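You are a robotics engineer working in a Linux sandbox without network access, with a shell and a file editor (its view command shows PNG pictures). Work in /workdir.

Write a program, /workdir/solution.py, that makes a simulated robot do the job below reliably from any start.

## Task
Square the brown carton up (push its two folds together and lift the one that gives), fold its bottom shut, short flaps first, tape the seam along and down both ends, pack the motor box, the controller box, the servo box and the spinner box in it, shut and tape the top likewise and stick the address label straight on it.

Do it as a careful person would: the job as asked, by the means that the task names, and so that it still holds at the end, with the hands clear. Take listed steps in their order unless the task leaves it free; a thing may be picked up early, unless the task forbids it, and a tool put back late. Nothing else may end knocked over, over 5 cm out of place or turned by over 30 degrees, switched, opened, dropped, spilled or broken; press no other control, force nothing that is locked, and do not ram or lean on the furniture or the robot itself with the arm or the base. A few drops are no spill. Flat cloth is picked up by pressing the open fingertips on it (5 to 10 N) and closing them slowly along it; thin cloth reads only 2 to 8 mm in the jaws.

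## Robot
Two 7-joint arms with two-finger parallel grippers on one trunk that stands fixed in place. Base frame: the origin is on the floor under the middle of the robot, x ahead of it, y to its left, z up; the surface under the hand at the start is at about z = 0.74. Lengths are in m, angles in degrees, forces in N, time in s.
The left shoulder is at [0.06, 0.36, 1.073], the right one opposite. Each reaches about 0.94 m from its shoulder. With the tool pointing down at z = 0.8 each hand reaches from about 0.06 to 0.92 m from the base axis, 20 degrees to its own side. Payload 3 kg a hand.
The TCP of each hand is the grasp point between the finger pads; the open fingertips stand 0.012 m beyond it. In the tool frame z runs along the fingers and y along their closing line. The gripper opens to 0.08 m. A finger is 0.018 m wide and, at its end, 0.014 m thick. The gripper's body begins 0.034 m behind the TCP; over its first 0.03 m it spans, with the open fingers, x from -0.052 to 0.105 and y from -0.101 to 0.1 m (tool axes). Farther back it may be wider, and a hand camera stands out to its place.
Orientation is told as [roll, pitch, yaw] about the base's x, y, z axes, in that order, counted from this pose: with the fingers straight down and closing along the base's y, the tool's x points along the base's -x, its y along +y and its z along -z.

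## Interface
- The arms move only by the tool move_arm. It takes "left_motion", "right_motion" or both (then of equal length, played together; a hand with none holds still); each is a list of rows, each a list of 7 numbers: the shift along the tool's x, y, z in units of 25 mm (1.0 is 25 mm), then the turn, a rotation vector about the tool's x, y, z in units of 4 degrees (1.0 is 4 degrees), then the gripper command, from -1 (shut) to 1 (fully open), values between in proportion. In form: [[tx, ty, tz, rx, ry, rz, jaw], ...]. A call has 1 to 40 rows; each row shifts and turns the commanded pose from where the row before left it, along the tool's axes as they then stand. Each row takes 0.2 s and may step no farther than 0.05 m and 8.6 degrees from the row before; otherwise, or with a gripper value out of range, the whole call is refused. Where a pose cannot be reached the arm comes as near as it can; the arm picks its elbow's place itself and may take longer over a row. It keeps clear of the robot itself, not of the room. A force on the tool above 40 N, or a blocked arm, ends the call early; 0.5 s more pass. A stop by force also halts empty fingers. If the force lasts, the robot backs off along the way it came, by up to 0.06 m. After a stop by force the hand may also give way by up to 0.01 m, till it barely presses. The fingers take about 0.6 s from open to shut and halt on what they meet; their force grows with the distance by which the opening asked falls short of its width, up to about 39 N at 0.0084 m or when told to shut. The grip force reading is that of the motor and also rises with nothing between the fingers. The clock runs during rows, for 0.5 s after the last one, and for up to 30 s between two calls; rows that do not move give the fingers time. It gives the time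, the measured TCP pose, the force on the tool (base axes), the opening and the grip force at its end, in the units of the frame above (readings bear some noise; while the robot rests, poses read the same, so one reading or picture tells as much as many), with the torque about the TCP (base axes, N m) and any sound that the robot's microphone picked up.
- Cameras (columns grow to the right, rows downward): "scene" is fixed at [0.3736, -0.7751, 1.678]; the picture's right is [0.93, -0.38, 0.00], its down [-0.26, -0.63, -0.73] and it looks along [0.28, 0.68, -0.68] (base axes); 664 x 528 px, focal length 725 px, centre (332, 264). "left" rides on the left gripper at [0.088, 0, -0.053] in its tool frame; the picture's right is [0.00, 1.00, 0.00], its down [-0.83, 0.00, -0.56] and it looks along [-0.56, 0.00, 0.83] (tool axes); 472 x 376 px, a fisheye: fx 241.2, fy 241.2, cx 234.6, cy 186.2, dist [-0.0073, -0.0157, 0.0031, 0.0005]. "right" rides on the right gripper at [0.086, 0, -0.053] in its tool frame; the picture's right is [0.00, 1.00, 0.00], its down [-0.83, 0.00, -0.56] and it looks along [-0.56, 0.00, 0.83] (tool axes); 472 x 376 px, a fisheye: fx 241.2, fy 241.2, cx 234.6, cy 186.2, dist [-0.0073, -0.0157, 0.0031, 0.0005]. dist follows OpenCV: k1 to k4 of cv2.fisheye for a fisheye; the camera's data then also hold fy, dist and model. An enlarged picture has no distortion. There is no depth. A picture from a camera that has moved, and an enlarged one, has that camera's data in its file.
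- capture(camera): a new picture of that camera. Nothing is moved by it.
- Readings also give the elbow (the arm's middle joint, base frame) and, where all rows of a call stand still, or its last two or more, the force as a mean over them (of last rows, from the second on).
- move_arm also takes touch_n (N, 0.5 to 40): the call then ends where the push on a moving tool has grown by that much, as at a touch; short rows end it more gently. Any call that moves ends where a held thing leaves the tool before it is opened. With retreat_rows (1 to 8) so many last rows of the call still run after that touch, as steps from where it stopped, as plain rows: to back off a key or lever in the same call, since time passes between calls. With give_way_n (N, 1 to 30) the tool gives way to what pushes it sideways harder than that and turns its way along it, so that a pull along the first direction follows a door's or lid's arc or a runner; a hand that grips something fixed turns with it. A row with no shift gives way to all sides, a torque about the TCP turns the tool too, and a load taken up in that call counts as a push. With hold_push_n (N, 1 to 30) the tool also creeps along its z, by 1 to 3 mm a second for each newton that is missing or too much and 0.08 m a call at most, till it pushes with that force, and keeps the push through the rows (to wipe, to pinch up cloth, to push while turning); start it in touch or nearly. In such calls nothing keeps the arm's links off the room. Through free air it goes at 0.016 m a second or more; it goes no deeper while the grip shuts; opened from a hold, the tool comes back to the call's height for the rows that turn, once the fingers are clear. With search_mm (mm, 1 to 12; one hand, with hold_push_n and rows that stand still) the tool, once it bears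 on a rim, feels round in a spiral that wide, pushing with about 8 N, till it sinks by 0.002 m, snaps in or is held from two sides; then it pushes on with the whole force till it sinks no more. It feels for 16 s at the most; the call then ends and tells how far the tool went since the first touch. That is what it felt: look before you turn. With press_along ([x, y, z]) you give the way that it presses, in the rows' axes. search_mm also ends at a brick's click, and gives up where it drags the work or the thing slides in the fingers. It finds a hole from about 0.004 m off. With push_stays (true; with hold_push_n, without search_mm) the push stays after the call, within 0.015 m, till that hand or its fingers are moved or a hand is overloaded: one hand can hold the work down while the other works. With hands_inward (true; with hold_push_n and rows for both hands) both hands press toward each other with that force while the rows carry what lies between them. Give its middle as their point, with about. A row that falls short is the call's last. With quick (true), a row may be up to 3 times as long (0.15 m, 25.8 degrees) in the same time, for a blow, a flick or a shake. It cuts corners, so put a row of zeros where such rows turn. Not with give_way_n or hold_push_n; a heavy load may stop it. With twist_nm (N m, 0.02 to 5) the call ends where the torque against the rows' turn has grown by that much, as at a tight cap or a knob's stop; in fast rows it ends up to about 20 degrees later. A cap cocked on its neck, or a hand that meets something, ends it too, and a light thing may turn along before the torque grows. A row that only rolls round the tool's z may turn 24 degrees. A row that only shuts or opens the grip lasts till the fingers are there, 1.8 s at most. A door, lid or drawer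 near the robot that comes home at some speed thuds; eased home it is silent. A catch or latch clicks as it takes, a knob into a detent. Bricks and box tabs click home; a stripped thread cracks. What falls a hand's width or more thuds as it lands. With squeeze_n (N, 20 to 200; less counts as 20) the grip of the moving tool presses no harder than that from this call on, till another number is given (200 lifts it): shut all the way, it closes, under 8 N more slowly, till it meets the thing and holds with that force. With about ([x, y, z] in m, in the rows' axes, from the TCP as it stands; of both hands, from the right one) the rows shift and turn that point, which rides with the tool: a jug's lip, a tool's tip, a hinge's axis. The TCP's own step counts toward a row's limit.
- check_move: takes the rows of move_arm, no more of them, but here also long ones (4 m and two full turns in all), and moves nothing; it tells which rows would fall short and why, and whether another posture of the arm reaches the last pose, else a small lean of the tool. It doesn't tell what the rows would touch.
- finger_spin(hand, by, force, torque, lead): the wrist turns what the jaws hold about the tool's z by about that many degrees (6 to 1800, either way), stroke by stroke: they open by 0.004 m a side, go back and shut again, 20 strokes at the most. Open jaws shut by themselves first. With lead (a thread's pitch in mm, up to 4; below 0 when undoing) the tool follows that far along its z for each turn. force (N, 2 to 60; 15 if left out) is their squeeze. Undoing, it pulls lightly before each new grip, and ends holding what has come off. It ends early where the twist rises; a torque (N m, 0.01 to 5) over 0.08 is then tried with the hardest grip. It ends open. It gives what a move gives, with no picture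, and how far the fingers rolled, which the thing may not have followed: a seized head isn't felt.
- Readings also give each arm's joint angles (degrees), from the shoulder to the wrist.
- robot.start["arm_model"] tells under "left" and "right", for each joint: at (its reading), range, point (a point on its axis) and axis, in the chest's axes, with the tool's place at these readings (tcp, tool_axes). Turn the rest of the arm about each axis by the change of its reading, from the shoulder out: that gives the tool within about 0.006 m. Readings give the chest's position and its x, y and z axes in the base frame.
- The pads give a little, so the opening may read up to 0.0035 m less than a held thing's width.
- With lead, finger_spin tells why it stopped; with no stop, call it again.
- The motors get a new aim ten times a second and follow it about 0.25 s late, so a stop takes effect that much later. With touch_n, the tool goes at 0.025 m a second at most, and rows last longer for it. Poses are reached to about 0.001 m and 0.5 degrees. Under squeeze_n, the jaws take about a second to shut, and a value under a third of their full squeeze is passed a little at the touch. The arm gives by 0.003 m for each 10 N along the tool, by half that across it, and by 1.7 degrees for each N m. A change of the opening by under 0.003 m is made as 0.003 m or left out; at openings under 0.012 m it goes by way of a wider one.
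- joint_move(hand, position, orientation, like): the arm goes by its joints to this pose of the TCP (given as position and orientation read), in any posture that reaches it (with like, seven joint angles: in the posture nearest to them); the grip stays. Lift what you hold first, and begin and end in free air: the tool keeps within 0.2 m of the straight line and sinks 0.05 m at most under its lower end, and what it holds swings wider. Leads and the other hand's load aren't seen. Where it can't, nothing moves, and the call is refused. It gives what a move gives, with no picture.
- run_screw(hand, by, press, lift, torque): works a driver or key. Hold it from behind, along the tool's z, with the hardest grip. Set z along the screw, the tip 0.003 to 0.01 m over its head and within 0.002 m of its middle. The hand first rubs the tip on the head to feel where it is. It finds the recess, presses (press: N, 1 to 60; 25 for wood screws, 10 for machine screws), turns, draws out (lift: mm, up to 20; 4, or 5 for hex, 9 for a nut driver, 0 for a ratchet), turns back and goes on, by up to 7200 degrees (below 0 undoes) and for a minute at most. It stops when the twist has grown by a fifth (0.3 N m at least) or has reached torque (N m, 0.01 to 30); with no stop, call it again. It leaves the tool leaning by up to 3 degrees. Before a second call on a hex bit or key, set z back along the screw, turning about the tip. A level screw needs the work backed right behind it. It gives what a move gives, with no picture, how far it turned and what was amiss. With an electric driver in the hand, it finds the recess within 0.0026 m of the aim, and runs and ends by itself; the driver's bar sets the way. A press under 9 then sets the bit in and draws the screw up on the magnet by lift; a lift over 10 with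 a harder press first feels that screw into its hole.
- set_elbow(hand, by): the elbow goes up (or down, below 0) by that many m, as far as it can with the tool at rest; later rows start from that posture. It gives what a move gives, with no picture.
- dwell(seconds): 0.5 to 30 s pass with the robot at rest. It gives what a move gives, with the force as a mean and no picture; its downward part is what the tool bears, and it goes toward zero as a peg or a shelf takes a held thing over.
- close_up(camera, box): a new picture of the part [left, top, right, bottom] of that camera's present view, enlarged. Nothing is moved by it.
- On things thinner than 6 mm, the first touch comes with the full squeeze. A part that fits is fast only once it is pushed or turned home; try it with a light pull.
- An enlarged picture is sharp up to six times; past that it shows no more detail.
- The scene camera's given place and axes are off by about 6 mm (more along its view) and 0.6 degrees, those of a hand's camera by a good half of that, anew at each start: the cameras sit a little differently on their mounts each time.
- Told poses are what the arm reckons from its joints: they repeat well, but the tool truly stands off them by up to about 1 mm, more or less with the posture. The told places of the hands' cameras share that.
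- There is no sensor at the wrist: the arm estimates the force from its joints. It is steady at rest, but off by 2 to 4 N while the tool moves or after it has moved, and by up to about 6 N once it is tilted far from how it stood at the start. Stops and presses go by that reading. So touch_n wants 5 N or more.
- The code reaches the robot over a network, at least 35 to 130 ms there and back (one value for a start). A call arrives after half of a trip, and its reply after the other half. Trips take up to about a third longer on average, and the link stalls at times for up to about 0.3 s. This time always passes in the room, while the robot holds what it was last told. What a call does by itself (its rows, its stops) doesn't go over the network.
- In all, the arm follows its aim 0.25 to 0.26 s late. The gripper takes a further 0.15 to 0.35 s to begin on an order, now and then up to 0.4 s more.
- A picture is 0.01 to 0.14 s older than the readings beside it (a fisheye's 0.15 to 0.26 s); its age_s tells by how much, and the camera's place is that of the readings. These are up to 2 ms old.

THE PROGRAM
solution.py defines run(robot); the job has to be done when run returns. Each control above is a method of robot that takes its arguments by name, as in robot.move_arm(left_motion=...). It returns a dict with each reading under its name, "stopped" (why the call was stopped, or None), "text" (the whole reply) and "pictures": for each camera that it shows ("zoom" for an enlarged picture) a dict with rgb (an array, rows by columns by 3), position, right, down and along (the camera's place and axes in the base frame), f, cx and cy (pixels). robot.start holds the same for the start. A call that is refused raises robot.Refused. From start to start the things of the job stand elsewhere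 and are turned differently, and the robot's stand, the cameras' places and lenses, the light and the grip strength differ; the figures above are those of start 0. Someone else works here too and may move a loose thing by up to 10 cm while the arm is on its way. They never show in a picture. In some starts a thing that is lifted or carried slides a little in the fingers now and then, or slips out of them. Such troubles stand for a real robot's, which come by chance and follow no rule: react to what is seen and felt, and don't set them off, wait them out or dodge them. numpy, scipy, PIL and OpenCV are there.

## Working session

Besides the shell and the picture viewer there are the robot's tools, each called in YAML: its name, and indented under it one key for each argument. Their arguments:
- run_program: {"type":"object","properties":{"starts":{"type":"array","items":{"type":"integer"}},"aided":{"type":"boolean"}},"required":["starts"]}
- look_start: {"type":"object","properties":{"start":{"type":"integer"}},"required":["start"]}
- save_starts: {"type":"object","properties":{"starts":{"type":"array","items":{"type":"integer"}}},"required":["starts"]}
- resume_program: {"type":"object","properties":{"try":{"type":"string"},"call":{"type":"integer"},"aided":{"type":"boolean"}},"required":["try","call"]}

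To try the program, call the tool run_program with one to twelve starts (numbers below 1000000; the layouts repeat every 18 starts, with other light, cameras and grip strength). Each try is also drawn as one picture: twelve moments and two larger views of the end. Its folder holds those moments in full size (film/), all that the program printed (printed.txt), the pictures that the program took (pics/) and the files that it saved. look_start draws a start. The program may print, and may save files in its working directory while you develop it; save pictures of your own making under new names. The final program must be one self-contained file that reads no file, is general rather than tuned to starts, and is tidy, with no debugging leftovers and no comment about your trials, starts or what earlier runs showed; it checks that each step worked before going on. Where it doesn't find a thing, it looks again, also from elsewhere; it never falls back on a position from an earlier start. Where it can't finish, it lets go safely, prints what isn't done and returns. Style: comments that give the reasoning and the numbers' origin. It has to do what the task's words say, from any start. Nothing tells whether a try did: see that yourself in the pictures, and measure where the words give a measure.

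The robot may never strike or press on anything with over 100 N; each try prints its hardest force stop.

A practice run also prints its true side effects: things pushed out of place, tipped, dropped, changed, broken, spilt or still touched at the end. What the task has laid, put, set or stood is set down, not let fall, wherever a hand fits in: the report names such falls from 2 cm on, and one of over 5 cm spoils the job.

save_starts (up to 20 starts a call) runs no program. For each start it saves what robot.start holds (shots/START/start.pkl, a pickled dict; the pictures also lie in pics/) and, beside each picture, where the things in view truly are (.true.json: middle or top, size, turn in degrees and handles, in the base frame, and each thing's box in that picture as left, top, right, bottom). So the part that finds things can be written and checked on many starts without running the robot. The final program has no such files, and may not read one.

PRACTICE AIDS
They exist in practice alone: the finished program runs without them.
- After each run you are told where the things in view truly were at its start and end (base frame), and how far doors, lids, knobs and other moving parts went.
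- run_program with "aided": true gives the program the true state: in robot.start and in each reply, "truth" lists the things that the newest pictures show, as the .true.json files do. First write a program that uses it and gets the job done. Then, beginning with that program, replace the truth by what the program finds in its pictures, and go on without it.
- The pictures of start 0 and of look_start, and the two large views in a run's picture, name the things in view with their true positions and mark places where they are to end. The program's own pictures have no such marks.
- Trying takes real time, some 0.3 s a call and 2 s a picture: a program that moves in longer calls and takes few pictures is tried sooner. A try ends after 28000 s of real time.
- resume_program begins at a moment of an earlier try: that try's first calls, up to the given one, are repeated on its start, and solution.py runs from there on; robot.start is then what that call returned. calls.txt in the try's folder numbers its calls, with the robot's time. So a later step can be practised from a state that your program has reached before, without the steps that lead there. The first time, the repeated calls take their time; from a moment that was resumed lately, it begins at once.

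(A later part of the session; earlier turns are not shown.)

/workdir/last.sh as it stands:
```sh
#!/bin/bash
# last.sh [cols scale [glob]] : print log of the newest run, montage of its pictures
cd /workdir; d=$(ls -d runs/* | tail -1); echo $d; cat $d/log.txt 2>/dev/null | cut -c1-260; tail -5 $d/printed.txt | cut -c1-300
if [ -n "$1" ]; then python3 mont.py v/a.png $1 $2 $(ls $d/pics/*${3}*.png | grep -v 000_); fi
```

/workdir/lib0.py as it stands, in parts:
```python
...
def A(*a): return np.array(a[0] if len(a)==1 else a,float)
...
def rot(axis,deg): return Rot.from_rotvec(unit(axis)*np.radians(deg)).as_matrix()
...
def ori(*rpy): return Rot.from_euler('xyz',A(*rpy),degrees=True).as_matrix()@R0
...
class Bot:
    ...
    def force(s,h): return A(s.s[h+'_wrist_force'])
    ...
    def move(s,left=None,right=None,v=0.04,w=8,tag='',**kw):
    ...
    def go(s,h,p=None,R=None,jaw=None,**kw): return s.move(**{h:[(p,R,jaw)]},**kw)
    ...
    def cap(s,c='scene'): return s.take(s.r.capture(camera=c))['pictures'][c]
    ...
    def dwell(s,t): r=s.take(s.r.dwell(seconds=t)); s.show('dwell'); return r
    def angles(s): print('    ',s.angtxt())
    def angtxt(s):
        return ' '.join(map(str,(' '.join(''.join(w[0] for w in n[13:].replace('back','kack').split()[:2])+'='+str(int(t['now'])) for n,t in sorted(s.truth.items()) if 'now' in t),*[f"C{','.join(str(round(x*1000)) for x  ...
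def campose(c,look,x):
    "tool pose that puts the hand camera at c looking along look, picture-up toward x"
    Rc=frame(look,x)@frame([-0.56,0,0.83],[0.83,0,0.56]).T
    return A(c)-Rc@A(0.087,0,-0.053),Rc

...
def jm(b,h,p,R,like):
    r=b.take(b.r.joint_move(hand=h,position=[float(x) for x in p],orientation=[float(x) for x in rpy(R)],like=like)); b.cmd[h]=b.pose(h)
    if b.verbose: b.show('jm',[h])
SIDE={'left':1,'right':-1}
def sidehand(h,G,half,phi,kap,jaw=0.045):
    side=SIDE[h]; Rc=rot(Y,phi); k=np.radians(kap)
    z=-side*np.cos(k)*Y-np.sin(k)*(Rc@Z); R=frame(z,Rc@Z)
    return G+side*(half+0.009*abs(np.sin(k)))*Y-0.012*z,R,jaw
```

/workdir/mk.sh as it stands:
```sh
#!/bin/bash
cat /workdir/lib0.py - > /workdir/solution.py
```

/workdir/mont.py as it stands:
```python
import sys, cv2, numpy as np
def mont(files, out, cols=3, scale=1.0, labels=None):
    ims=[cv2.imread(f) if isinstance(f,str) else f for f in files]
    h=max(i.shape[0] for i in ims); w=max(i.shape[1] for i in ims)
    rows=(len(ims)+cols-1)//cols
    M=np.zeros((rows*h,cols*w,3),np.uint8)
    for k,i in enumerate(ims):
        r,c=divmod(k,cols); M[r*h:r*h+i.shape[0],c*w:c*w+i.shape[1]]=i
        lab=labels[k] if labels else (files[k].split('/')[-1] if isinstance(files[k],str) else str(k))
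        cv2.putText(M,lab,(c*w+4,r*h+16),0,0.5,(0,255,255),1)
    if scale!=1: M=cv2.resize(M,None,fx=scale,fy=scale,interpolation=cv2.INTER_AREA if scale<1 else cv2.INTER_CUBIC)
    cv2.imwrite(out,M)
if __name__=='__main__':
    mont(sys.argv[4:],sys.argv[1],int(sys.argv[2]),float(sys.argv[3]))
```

```bash
cd /workdir; cat >> lib0.py <<'E'
LIM=A([[-164,164],[-99,99],[-164,164],[6,174],[-164,164],[-33,179],[-209,119]])
LINK=A([[0,0,0],[0,0,.316],[.0825,0,0],[-.0825,0,.384],[0,0,0],[-.088,0,.107],[0,0,.1]])
def fk(h,q):
    p=A(0.06,0.36*SIDE[h],1.073); R=np.eye(3); P=[]; Ax=[]
    for i in range(7):
        c,s=np.cos(np.radians(q[i])),np.sin(np.radians(q[i]))
        P.append(p); Ax.append(R[:,1] if i%2 else -SIDE[h]*R[:,2])
        if i%2: R=R@A([[c,0,s],[0,1,0],[-s,0,c]])
        else: s*=-SIDE[h]; R=R@A([[c,-s,0],[s,c,0],[0,0,1]])
        p=p+R@LINK[i]
    return p,R,A(P),A(Ax)
def ik(h,p,R,q,ey=None,it=70):
    q=A(q)
    for k in range(it):
        pp,RR,P,Ax=fk(h,q)
        e=np.r_[p-pp,0.3*Rot.from_matrix(R@RR.T).as_rotvec()]
        J=np.r_[np.cross(Ax,pp-P).T,0.3*Ax.T]
        Ji=J.T@np.linalg.inv(J@J.T+1e-4*np.eye(6)); d=np.degrees(Ji@e)
        if k<it-8:
            Je=np.cross(Ax,P[3]-P).T; Je[:,3:]=0
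            u=(q-LIM.mean(1))/(np.ptp(LIM,axis=1)/2)
            g=Je[2]*100 if ey is None else Je[1]*(ey-P[3][1])*500
            d+=(np.eye(7)-Ji@J)@(g-20*u**15-0.1*q*A(0,0,1,0,0,0,0))
        q=np.clip(q+d/max(1,abs(d).max()/20),*LIM.T)
    return q,np.linalg.norm(e),np.minimum(q-LIM[:,0],LIM[:,1]-q).min()
def posture(h,p,R,ey=None):
    a=-SIDE[h]*np.degrees(np.arctan2(p[1]-0.36*SIDE[h],p[0]-0.06)); out=[]
    for q5,q7 in((0,0),(0,-130),(80,-130),(80,20),(-80,-100),(-80,50)):
        q,e,m=ik(h,p,R,[a,10,0,125,q5,60,q7],ey)
        if e<1e-3: out.append((min(m,25)-0.2*abs(q[2]),q))
        if out and out[-1][0]>20: break
    return max(out,key=lambda o:o[0])[1] if out else None
def fly(b,h,p,R,jaw=None,ey=None):
    q=posture(h,A(p),R,ey); jm(b,h,p,R,[float(x) for x in q])
    if jaw is not None and abs(jaw-b.jaw[h])>0.002: b.go(h,jaw=jaw)
E
python3 - <<'E'
s=open('lib0.py').read()
a=s.index("    def angtxt"); e=s.index("def campose")
s=s[:a]+'''    def angtxt(s):
        d={''.join(w[0] for w in n[13:].replace('back','kack').split()[:2]):round(t['now']) for n,t in sorted(s.truth.items()) if 'now' in t}
        d.update({'C':f"{','.join(str(round(x*1000)) for x in t['centre'])},y{t['yaw']:.0f},t{t['tilt']}" for n,t in s.truth.items() if n=='brown carton'})
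        old=getattr(s,'oldang',{}); s.oldang={**old,**d}
        return ' '.join(f'{k}={v}' for k,v in d.items() if old.get(k,0)!=v and k not in('kw','rw'))
'''+s[e:]
open('lib0.py','w').write(s)
E
./mk.sh <<'E'
def run(robot):
    b=Bot(robot); b.q=False
    b.move(left=[(A(0.45,0.15,0.93),)],right=[(A(0.445,-0.3,0.93),)])
    fly(b,'left',A(0.5,0.1,1.05),rot(X,-30)@ori(0,0,-90),0.05); fly(b,'right',A(0.44,-0.26,1.05),ori(0,0,35),0)
    b.cap('scene')
    f=b.truth['brown carton back bottom flap']; P=A(f['centre']); P[1]+=0.09; P[2]=0.968
    b.move(left=[(P+A(0,0.02,0.05),),(P,)],v=0.02); b.go('left',jaw=0.0); b.dwell(1)
    f=b.truth['brown carton right bottom flap']; H=A(f['pivot']); H[2]=0.912
    a=A(f['axis']); n=np.cross(a,Z); n*=np.sign(n[1])
    for u,z in((-0.035,0.1),(-0.035,0.055),(-0.01,0.055),(0.005,0.052),(0.02,0.045),(0.035,0.03),(0.042,0.015),(0.044,0.003)):
        b.go('right',H+u*n+(z+0.012)*Z,v=0.01)
    b.cap('scene')
    for u,z in((0.044,0.03),(0.03,0.09),(0.044,0.003),(0.04,-0.008),(0.036,-0.018),(0.032,-0.026),(0.04,0),(0.04,0.03),(0.03,0.09)):
        b.go('right',H+u*n+(z+0.012)*Z,v=0.01)
    b.go('right',H-0.15*n+0.15*Z); b.cap('scene')
E
```

```text
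(no output)
```

resume_program:
  try: "020_start15"
  call: 51
  aided: true

```text
start 15: the program ran to its end; ended at 131 s after 29 calls; force stops 6, the hardest at 54 N; side effects: parcel back bottom is still touched; picture: runs/022_start15/film.png
truly, at the start (base frame, m): brown carton middle [0.557, -0.014, 0.742], turned -97.0 degrees; motor box middle [0.553, 0.176, 0.759], turned 133.0 degrees; brown carton inside top [0.515, -0.009, 0.818], turned -97.0 degrees; controller box middle [0.615, 0.366, 0.752], turned 172.0 degrees; servo box middle [0.74, 0.17, 0.755], turned 126.0 degrees; spinner box middle [0.753, 0.278, 0.76], turned 90.0 degrees; address label middle [0.868, 0.314, 0.815], turned -92.0 degrees; brown carton back wall middle [0.538, -0.163, 0.751], turned to 178.0 degrees (shut 90.0, open 0.0); brown carton back top flap middle [0.624, -0.174, 0.751], turned to 0.0 degrees (shut 90.0, open 0.0); brown carton back bottom flap middle [0.452, -0.152, 0.751], turned to 0.0 degrees (shut 90.0, open 0.0); brown carton front top flap middle [0.643, -0.025, 0.742], turned to 0.0 degrees (shut 90.0, open 0.0); brown carton left wall middle [0.561, 0.021, 0.748], turned to 2.0 degrees (shut 90.0, open 0.0); brown carton front bottom flap middle [0.471, -0.003, 0.742], turned to 0.0 degrees (shut 90.0, open 0.0); brown carton left top flap middle [0.643, 0.01, 0.748], turned to 0.0 degrees (shut 90.0, open 0.0); brown carton left bottom flap middle [0.48, 0.031, 0.748], turned to 0.0 degrees (shut 90.0, open 0.0); red tape gun middle [0.641, -0.413, 0.769], turned 35.0 degrees
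truly, at the end (base frame, m): brown carton middle [0.372, -0.043, 0.864], turned -90.0 degrees; controller box middle [0.615, 0.366, 0.752], turned 172.0 degrees; servo box middle [0.74, 0.17, 0.755], turned 126.0 degrees; spinner box middle [0.753, 0.278, 0.76], turned 90.0 degrees; address label middle [0.868, 0.314, 0.815], turned -92.0 degrees; brown carton left bottom flap middle [0.445, 0.043, 0.947], turned to 0.0 degrees (shut 90.0, open 0.0); brown carton back bottom flap middle [0.517, -0.095, 0.95], turned to -0.4 degrees (shut 90.0, open 0.0); brown carton left wall middle [0.445, 0.043, 0.864], turned to 69.6 degrees (shut 90.0, open 0.0); brown carton back wall middle [0.517, -0.095, 0.864], turned to 110.4 degrees (shut 90.0, open 0.0); brown carton front bottom flap middle [0.372, -0.043, 0.95], turned to -1.0 degrees (shut 90.0, open 0.0); brown carton right bottom flap middle [0.444, -0.18, 0.946], turned to -0.0 degrees (shut 90.0, open 0.0); brown carton left top flap middle [0.445, 0.043, 0.782], turned to 0.0 degrees (shut 90.0, open 0.0); brown carton back top flap middle [0.517, -0.095, 0.778], turned to -0.3 degrees (shut 90.0, open 0.0); brown carton right wall middle [0.444, -0.18, 0.864], turned to 69.6 degrees (shut 90.0, open 0.0); brown carton front top flap middle [0.373, -0.043, 0.778], turned to 0.9 degrees (shut 90.0, open 0.0); brown carton right top flap middle [0.444, -0.18, 0.782], turned to -0.0 degrees (shut 90.0, open 0.0)
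truly, parts that move: brown carton back wall turns from 90 (shut) to 0 (open) degrees: 178 at the start, 103.8 to 178 on the way, 110.4 at the end; brown carton back top flap turns from 90 (shut) to 0 (open) degrees: 0 at the start, -0.6 to 1.4 on the way, -0.3 at the end; brown carton back bottom flap turns from 90 (shut) to 0 (open) degrees: 0 at the start, -1.1 to 0 on the way, -0.4 at the end; brown carton front top flap turns from 90 (shut) to 0 (open) degrees: 0 at the start, 0 to 0.9 on the way, 0.9 at the end; brown carton left wall turns from 90 (shut) to 0 (open) degrees: 2 at the start, 2 to 76.2 on the way, 69.6 at the end; brown carton front bottom flap turns from 90 (shut) to 0 (open) degrees: 0 at the start, -1.3 to 0.1 on the way, -1 at the end; brown carton left top flap turns from 90 (shut) to 0 (open) degrees: 0 at the start, 0 to 0 on the way, 0 at the end; brown carton left bottom flap turns from 90 (shut) to 0 (open) degrees: 0 at the start, 0 to 0 on the way, 0 at the end
```

```bash
cd /workdir; ./last.sh 3 0.65
```

```text
runs/022_start15
[1] L 451,150,930 e1,-0,-0 F2,-2,-0 w44 R 445,-300,930 e-0,0,0 F-2,0,-0 w45  | lw=76 C=366,-61,864,y-89,t90
[2]jm L 500,100,1050 e0,0,0 F-0,-3,-1 w44  | 
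[3] L 500,100,1050 e-0,0,0 F-0,-3,-1 w50  | 
[4]jm R 440,-260,1050 e0,0,0 F2,-2,-2 w45  | 
[5] R 440,-260,1050 e0,-0,-0 F2,-2,-2 w0  | 
[7] L 516,-6,968 e-1,-0,1 F-1,-2,1 w50  | 
[8] L 516,-6,968 e-0,-0,1 F-0,-2,1 w3  | C=367,-60,864,y-90,t90
[9]dwell L 516,-6,968 e-0,-0,1 F-0,-2,1 w3 R 440,-260,1050 e0,-0,-0 F0,-0,-0 w0  | 
[10] R 432,-224,1024 e-0,-0,0 F1,-2,1 w0  | C=366,-60,864,y-90,t90
[11] R 432,-224,979 e-0,-0,0 F1,-1,1 w0  | 
[12] R 439,-200,979 e0,-0,0 F1,-3,-1 w0  | lw=73 rb=2 C=368,-52,864,y-90,t90
[13] R 442,-186,976 e-0,-1,0 F1,-2,1 w0  | lw=65 rb=5 C=376,-31,864,y-90,t90
[14] R 446,-171,969 e-0,-1,0 F-1,-2,1 w0  | lw=53 rb=4 C=391,-5,864,y-90,t90
[15] R 449,-157,954 e-0,-1,-0 F-1,-3,1 w0  | lw=43 rb=3 C=409,14,864,y-90,t90
[16] R 453,-151,950 e2,-1,11 F-3,-14,25 w0  | kb=-1 kt=1 fb=-1 lw=41 rb=4 C=414,18,864,y-90,t90
[17] R 454,-149,949 e3,-2,22 F-0,-2,1 w1 STOP row 2 (right hand): the force on the tool passed its limit at 50 | lw=39 rb=3 C=418,21,864,y-89,t90
[19] R 451,-148,954 e-0,-0,-1 F2,-2,-1 w0  | kb=0 lw=40 rb=2 C=416,20,864,y-90,t90
[20] R 448,-161,1014 e0,0,0 F-1,-0,-2 w0  | lw=65 rb=1 C=377,-32,864,y-90,t90
[21] R 456,-147,960 e5,0,33 F1,-1,0 w0 STOP row 9 (right hand): the force on the tool passed its limit at 54 | lw=67 rb=0 C=376,-38,864,y-89,t90
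[22] R 457,-147,950 e7,4,34 F-0,1,3 w0 STOP row 5 (right hand): the force on the tool passed its limit at 52 | lw=68 rb=1 C=375,-39,864,y-90,t90
[23] R 458,-149,949 e9,6,43 F1,-0,4 w0 STOP row 4 (right hand): the force on the tool passed its limit at 51 | rb=-1 C=374,-40,864,y-90,t90
[24] R 459,-151,948 e11,8,50 F3,-0,4 w0 STOP row 4 (right hand): the force on the tool passed its limit at 52 | kt=0 lw=69 C=374,-41,864,y-90,t90
[25] R 457,-149,947 e7,2,23 F0,1,3 w0 STOP row 3 (right hand): the force on the tool passed its limit at 49 | kb=-1 kt=-1 lw=70 rb=0 C=372,-42,864,y-90,t90
[26] R 451,-152,953 e0,-1,-1 F1,-0,-0 w0  | kb=0 kt=0
[27] R 448,-162,1014 e0,-1,0 F1,0,-1 w0  | 
[28] R 404,-337,1058 e-1,-2,-4 F2,1,-1 w0  | ft=1 C=372,-43,864,y-90,t90
```

View /workdir/v/a.png

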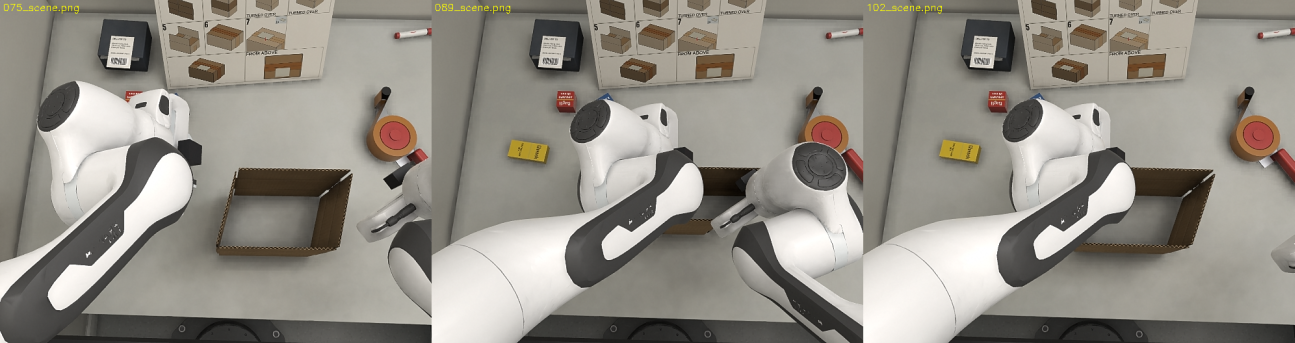

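```bash
cd /workdir; ./mk.sh <<'E'
def run(robot):
    b=Bot(robot); b.q=False
    b.move(left=[(A(0.45,0.15,0.93),)],right=[(A(0.445,-0.3,0.93),)])
    fly(b,'left',A(0.44,0.12,1.05),ori(0,0,0),0.08); fly(b,'right',A(0.44,-0.28,1.05),ori(0,0,0),0.08)
    b.cap('scene')
    M=A(0.441,-0.0785,0.910)
    def at(u,z,**k): b.move(**{h:[(M+SIDE[h]*((0.1115-u+0.04)*Y-0.02*X)+(z+0.012)*Z,)] for h in SIDE},**k)
    for u,z in((-0.035,0.1),(-0.035,0.05),(-0.012,0.05),(0.0,0.05),(0.01,0.047),(0.02,0.04),(0.025,0.03),(0.025,0.015),(0.025,0.003)):
        at(u,z,v=0.01)
    b.cap('scene')
    for u,z in((0.025,0.03),(0.02,0.09),(0.025,0.03),(0.025,0.003),(0.025,-0.004),(0.025,-0.011),(0.025,-0.018),(0.023,-0.022),(0.025,0),(0.025,0.03),(0.0,0.09)):
        at(u,z,v=0.01)
        if b.s['stopped']: break
    at(0,0.1);at(-0.1,0.15); b.cap('scene')
E
```

```text
(no output)
```

resume_program:
  try: "020_start15"
  call: 51
  aided: true

```text
start 15: the program ran to its end; ended at 124 s after 30 calls; force stops 0; side effects: none; picture: runs/023_start15/film.png
truly, at the start (base frame, m): brown carton middle [0.557, -0.014, 0.742], turned -97.0 degrees; motor box middle [0.553, 0.176, 0.759], turned 133.0 degrees; brown carton inside top [0.515, -0.009, 0.818], turned -97.0 degrees; controller box middle [0.615, 0.366, 0.752], turned 172.0 degrees; servo box middle [0.74, 0.17, 0.755], turned 126.0 degrees; spinner box middle [0.753, 0.278, 0.76], turned 90.0 degrees; address label middle [0.868, 0.314, 0.815], turned -92.0 degrees; brown carton back wall middle [0.538, -0.163, 0.751], turned to 178.0 degrees (shut 90.0, open 0.0); brown carton back top flap middle [0.624, -0.174, 0.751], turned to 0.0 degrees (shut 90.0, open 0.0); brown carton back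 bottom flap middle [0.452, -0.152, 0.751], turned to 0.0 degrees (shut 90.0, open 0.0); brown carton front top flap middle [0.643, -0.025, 0.742], turned to 0.0 degrees (shut 90.0, open 0.0); brown carton left wall middle [0.561, 0.021, 0.748], turned to 2.0 degrees (shut 90.0, open 0.0); brown carton front bottom flap middle [0.471, -0.003, 0.742], turned to 0.0 degrees (shut 90.0, open 0.0); brown carton left top flap middle [0.643, 0.01, 0.748], turned to 0.0 degrees (shut 90.0, open 0.0); brown carton left bottom flap middle [0.48, 0.031, 0.748], turned to 0.0 degrees (shut 90.0, open 0.0); red tape gun middle [0.641, -0.413, 0.769], turned 35.0 degrees
truly, at the end (base frame, m): brown carton middle [0.363, -0.078, 0.864], turned -88.0 degrees; motor box middle [0.553, 0.176, 0.759], turned 133.0 degrees; brown carton inside top [0.44, -0.076, 0.906], turned -88.0 degrees; controller box middle [0.615, 0.366, 0.752], turned 172.0 degrees; servo box middle [0.74, 0.17, 0.755], turned 126.0 degrees; spinner box middle [0.753, 0.278, 0.76], turned 90.0 degrees; address label middle [0.868, 0.314, 0.815], turned -92.0 degrees; brown carton left bottom flap middle [0.437, -0.002, 0.923], turned to 67.2 degrees (shut 90.0, open 0.0); brown carton right bottom flap middle [0.443, -0.155, 0.923], turned to 66.7 degrees (shut 90.0, open 0.0); brown carton left wall middle [0.437, 0.033, 0.864], turned to 87.7 degrees (shut 90.0, open 0.0); brown carton right wall middle [0.443, -0.19, 0.864], turned to 87.7 degrees (shut 90.0, open 0.0); brown carton front bottom flap middle [0.362, -0.078, 0.95], turned to -1.4 degrees (shut 90.0, open 0.0); brown carton back bottom flap middle [0.518, -0.079, 0.95], turned to -1.4 degrees (shut 90.0, open 0.0); brown carton left top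 flap middle [0.437, 0.033, 0.782], turned to 0.0 degrees (shut 90.0, open 0.0); brown carton right top flap middle [0.443, -0.19, 0.782], turned to -0.0 degrees (shut 90.0, open 0.0); brown carton back wall middle [0.517, -0.079, 0.864], turned to 92.3 degrees (shut 90.0, open 0.0)
truly, parts that move: brown carton back wall turns from 90 (shut) to 0 (open) degrees: 178 at the start, 87 to 178 on the way, 92.3 at the end; brown carton back top flap turns from 90 (shut) to 0 (open) degrees: 0 at the start, 0 to 0 on the way, 0 at the end; brown carton back bottom flap turns from 90 (shut) to 0 (open) degrees: 0 at the start, -1.5 to 0 on the way, -1.4 at the end; brown carton front top flap turns from 90 (shut) to 0 (open) degrees: 0 at the start, 0 to 0 on the way, 0 at the end; brown carton left wall turns from 90 (shut) to 0 (open) degrees: 2 at the start, 2 to 93 on the way, 87.7 at the end; brown carton front bottom flap turns from 90 (shut) to 0 (open) degrees: 0 at the start, -1.5 to 0.1 on the way, -1.4 at the end; brown carton left top flap turns from 90 (shut) to 0 (open) degrees: 0 at the start, 0 to 0 on the way, 0 at the end; brown carton left bottom flap turns from 90 (shut) to 0 (open) degrees: 0 at the start, 0 to 132.1 on the way, 67.2 at the end
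```

```bash
cd /workdir; ./last.sh 2 0.7 | tail -n +6
```

```text
[5] R 440,-280,1050 e0,-0,0 F-0,-1,-2 w80  | 
[7] L 421,108,1022 e0,0,-0 F1,-0,0 w79 R 461,-265,1022 e0,0,-0 F0,-0,-0 w80  | 
[8] L 421,108,972 e0,0,-0 F-1,-1,2 w79 R 461,-265,971 e0,0,-1 F1,-2,1 w80  | 
[9] L 421,85,972 e-0,-0,-0 F0,2,0 w79 R 460,-242,973 e-1,1,1 F1,-3,1 w80  | lb=10 lw=83 rb=8 C=364,-68,864,y-89,t90
[10] L 421,74,972 e-0,1,-0 F0,6,1 w79 R 461,-232,972 e0,-2,0 F1,-7,0 w79  | lb=14 lw=91 rb=15 C=364,-83,864,y-88,t90
[11] L 421,65,968 e0,2,-1 F-1,6,2 w79 R 461,-221,969 e-0,-1,-0 F1,-6,1 w79  | lb=25 lw=93 rb=25 C=365,-85,864,y-88,t90
[12] L 422,54,962 e1,1,0 F0,4,2 w79 R 461,-211,963 e0,-1,1 F1,-6,2 w79  | lb=38 rb=39 C=365,-86,864,y-88,t90
[13] L 422,47,955 e1,-1,3 F1,1,8 w79 R 461,-205,955 e-0,0,3 F0,-1,7 w80  | lb=49 rb=49
[14] L 422,46,941 e1,-2,4 F-1,-3,7 w80 R 462,-204,940 e1,1,3 F-1,2,8 w80  | kb=-1 fb=-1 lb=64 rb=64
[15] L 422,46,929 e1,-3,4 F-0,-5,9 w80 R 462,-203,929 e1,2,4 F1,2,8 w80  | kb=-2 fb=-2 lb=79 rb=79
[17] L 421,48,952 e0,0,-1 F0,0,-0 w79 R 461,-206,952 e-0,-0,-1 F1,-2,-2 w80  | lb=53 rb=52 C=364,-85,864,y-88,t90
[18] L 421,53,1012 e0,-0,-0 F1,-1,-0 w79 R 461,-210,1012 e-0,0,0 F-0,-1,-2 w80  | lb=38 lw=92 rb=38 C=364,-86,864,y-87,t90
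[19] L 421,48,952 e0,0,0 F1,-1,3 w79 R 461,-206,952 e0,-0,0 F0,1,3 w80  | lb=52 rb=52
[20] L 422,46,928 e1,-2,3 F-0,-5,8 w80 R 462,-204,928 e1,2,3 F1,2,6 w80  | lb=80 rb=80
[21] L 422,46,921 e1,-2,3 F-1,-5,9 w80 R 462,-203,922 e1,2,3 F1,4,8 w80  | fb=-1 lb=91 rb=91
[22] L 422,46,914 e1,-2,3 F-0,-4,8 w80 R 462,-204,914 e1,1,3 F2,3,7 w80  | lb=107 rb=106
[23] L 422,47,907 e1,-1,3 F0,-1,9 w79 R 462,-205,907 e1,0,3 F0,-2,7 w80  | lb=123 rb=122
[24] L 421,49,902 e0,-1,2 F-2,-1,8 w80 R 462,-206,903 e1,1,3 F3,-0,8 w80  | lb=132 rb=131
[25] L 421,48,922 e0,-0,-0 F-1,0,-1 w80 R 461,-205,922 e0,-0,0 F2,-0,0 w80  | kb=-1 lb=91 lw=88 rb=89 C=363,-78,864,y-88,t90
[26] L 421,48,951 e-0,-0,-1 F0,-1,-1 w79 R 461,-206,952 e-0,-0,0 F0,-0,-1 w80  | lb=67 rb=67
[27] L 421,73,1012 e0,-0,-0 F-2,-1,-1 w79 R 461,-231,1012 e0,-1,-0 F1,-1,-2 w80  | 
[28] L 422,73,1022 e1,-0,0 F0,-2,-1 w79 R 461,-231,1022 e0,-1,0 F0,-1,-2 w80  | 
[29] L 420,173,1071 e-1,-0,-1 F-1,-2,-0 w79 R 461,-331,1071 e-0,-1,-1 F0,-1,-1 w80  | 
```

View /workdir/v/a.png

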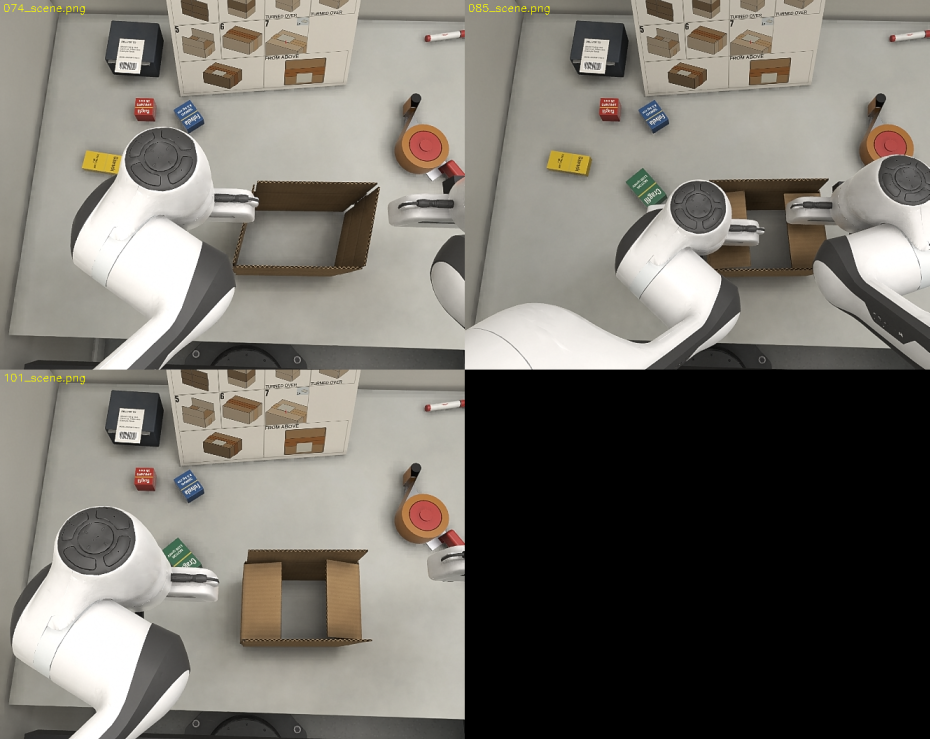

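```bash
cd /workdir; tail -2 runs/023_start15/calls.txt; ./mk.sh <<'E'
def run(robot):
    b=Bot(robot); b.q=False
    M=A(0.44,-0.0785,0.972); P=M+0.078*X; R=ori(0,0,-88)
    fly(b,'left',P+0.08*Z,R,0.05); b.go('left',P); b.go('left',jaw=0); b.dwell(0.5)
    M1=A(0.53,-0.08,0.972)
    b.move(left=[(M+(M1-M)*t+0.078*(rot(Z,90*t)@X),rot(Z,88*t)@R) for t in np.linspace(0,1,19)])
    b.go('left',jaw=0.05); b.go('left',b.cmd['left'][0]+0.08*Z); 
    M=A(0.53,-0.08,0.912)
    def hp(h,u,z,k=40):
        p,R,j=sidehand(h,M+z*Z,0.077-u,0,k,0.06); return p,R,j
    for h in SIDE: fly(b,h,*hp(h,-0.06,0.09))
    b.cap('scene')
    for u,z in((-0.02,0.06),(-0.0,0.06),(0.005,0.06),(0.01,0.059),(0.02,0.056),(0.03,0.05),(0.04,0.04),(0.048,0.03),(0.052,0.02),(0.054,0.01),(0.054,0.005)):
        b.move(**{h:[hp(h,u,z)] for h in SIDE},v=0.01)
        if b.s['stopped'] or abs(b.force('left')).max()>25: break
    b.cap('scene')
    b.move(**{h:[hp(h,0.04,0.05),hp(h,0,0.08),hp(h,-0.08,0.1)] for h in SIDE},v=0.015)
    b.cap('scene')
E
```

```text
80 124.0 s move_arm
81 124.1 s capture
```

resume_program:
  try: "023_start15"
  call: 81
  aided: true

```text
start 15: the program ran to its end; ended at 152 s after 21 calls; force stops 1, the hardest at 56 N; side effects: parcel back bottom is still touched; parcel front bottom is still touched; picture: runs/024_start15/film.png
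truly, at the start (base frame, m): brown carton middle [0.557, -0.014, 0.742], turned -97.0 degrees; motor box middle [0.553, 0.176, 0.759], turned 133.0 degrees; brown carton inside top [0.515, -0.009, 0.818], turned -97.0 degrees; controller box middle [0.615, 0.366, 0.752], turned 172.0 degrees; servo box middle [0.74, 0.17, 0.755], turned 126.0 degrees; spinner box middle [0.753, 0.278, 0.76], turned 90.0 degrees; address label middle [0.868, 0.314, 0.815], turned -92.0 degrees; brown carton back wall middle [0.538, -0.163, 0.751], turned to 178.0 degrees (shut 90.0, open 0.0); brown carton back top flap middle [0.624, -0.174, 0.751], turned to 0.0 degrees (shut 90.0, open 0.0); brown carton back bottom flap middle [0.452, -0.152, 0.751], turned to 0.0 degrees (shut 90.0, open 0.0); brown carton front top flap middle [0.643, -0.025, 0.742], turned to 0.0 degrees (shut 90.0, open 0.0); brown carton left wall middle [0.561, 0.021, 0.748], turned to 2.0 degrees (shut 90.0, open 0.0); brown carton front bottom flap middle [0.471, -0.003, 0.742], turned to 0.0 degrees (shut 90.0, open 0.0); brown carton left top flap middle [0.643, 0.01, 0.748], turned to 0.0 degrees (shut 90.0, open 0.0); brown carton left bottom flap middle [0.48, 0.031, 0.748], turned to 0.0 degrees (shut 90.0, open 0.0); red tape gun middle [0.641, -0.413, 0.769], turned 35.0 degrees
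truly, at the end (base frame, m): brown carton middle [0.532, -0.158, 0.864], turned -1.0 degrees; brown carton inside top [0.533, -0.081, 0.906], turned -1.0 degrees; controller box middle [0.615, 0.366, 0.752], turned 172.0 degrees; servo box middle [0.74, 0.17, 0.755], turned 126.0 degrees; spinner box middle [0.753, 0.278, 0.76], turned 90.0 degrees; address label middle [0.868, 0.314, 0.815], turned -92.0 degrees; brown carton back bottom flap middle [0.534, -0.008, 0.95], turned to 6.7 degrees (shut 90.0, open 0.0); brown carton front bottom flap middle [0.532, -0.153, 0.95], turned to 6.8 degrees (shut 90.0, open 0.0); brown carton back wall middle [0.534, -0.004, 0.864], turned to 90.1 degrees (shut 90.0, open 0.0); brown carton right bottom flap middle [0.61, -0.082, 0.923], turned to 66.9 degrees (shut 90.0, open 0.0); brown carton left bottom flap middle [0.457, -0.08, 0.923], turned to 67.3 degrees (shut 90.0, open 0.0); brown carton left wall middle [0.421, -0.079, 0.864], turned to 89.9 degrees (shut 90.0, open 0.0); brown carton back top flap middle [0.534, -0.004, 0.778], turned to 0.3 degrees (shut 90.0, open 0.0); brown carton front top flap middle [0.532, -0.157, 0.778], turned to 1.0 degrees (shut 90.0, open 0.0); brown carton left top flap middle [0.421, -0.079, 0.782], turned to 0.0 degrees (shut 90.0, open 0.0); red tape gun middle [0.641, -0.413, 0.769], turned 35.0 degrees
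truly, parts that move: brown carton back wall turns from 90 (shut) to 0 (open) degrees: 178 at the start, 87 to 178 on the way, 90.1 at the end; brown carton back top flap turns from 90 (shut) to 0 (open) degrees: 0 at the start, 0 to 0.4 on the way, 0.3 at the end; brown carton back bottom flap turns from 90 (shut) to 0 (open) degrees: 0 at the start, -1.5 to 7.1 on the way, 6.7 at the end; brown carton front top flap turns from 90 (shut) to 0 (open) degrees: 0 at the start, 0 to 1 on the way, 1 at the end; brown carton left wall turns from 90 (shut) to 0 (open) degrees: 2 at the start, 2 to 93 on the way, 89.9 at the end; brown carton front bottom flap turns from 90 (shut) to 0 (open) degrees: 0 at the start, -1.5 to 7.1 on the way, 6.8 at the end; brown carton left top flap turns from 90 (shut) to 0 (open) degrees: 0 at the start, 0 to 0 on the way, 0 at the end; brown carton left bottom flap turns from 90 (shut) to 0 (open) degrees: 0 at the start, 0 to 132.1 on the way, 67.3 at the end
```

```bash
cd /workdir; ./last.sh 3 0.65 | tail -n +6
```

```text
[5]dwell L 518,-78,972 e-0,0,0 F-2,-2,0 w3 R 460,-331,1072 e-0,0,1 F1,-0,-1 w80  | 
[6] L 530,-2,972 e0,0,0 F2,-1,1 w3  | C=524,-155,864,y0,t90
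[7] L 530,-2,972 e0,0,0 F1,-0,1 w50  | C=525,-155,864,y0,t90
[8] L 530,-2,1052 e0,0,0 F0,-1,-1 w50  | 
[9]jm L 530,72,1010 e0,0,0 F-0,-4,1 w50  | 
[10] L 530,72,1010 e0,0,-0 F-1,-3,1 w60  | 
[11]jm R 530,-232,1010 e0,0,0 F-2,-1,-1 w80  | ft=1
[12] R 530,-232,1010 e0,-0,0 F-2,-1,-0 w60  | 
[14] L 530,32,979 e0,0,-1 F0,-2,1 w60 R 530,-192,980 e-0,-0,0 F-0,-2,-0 w60  | 
[15] L 530,12,979 e-0,0,-0 F0,-2,-0 w60 R 530,-171,980 e0,1,-0 F-1,-1,-1 w60  | kb=1 fb=1 lw=88 C=525,-157,864,y0,t90
[16] L 530,8,980 e0,1,-0 F0,2,2 w60 R 530,-167,980 e0,-0,0 F0,-5,-1 w60  | kb=5 fb=5 lw=89 C=528,-157,864,y0,t90
[17] L 530,5,979 e0,3,0 F-2,7,3 w60 R 531,-165,980 e1,-3,1 F0,-10,1 w60  | kb=7 fb=7 lw=90 C=529,-157,864,y0,t90
[18] L 533,4,979 e3,12,3 F-5,27,8 w60 R 533,-165,979 e3,-13,4 F-2,-28,7 w60  | C=530,-157,864,y0,t90
[20] L 535,5,980 e5,-87,-40 F-1,3,3 w60 R 534,-166,980 e4,86,-40 F1,-6,-0 w60 STOP row 2 (left hand): the force on the tool passed its limit at 56  | C=532,-158,864,y-1,t90
```

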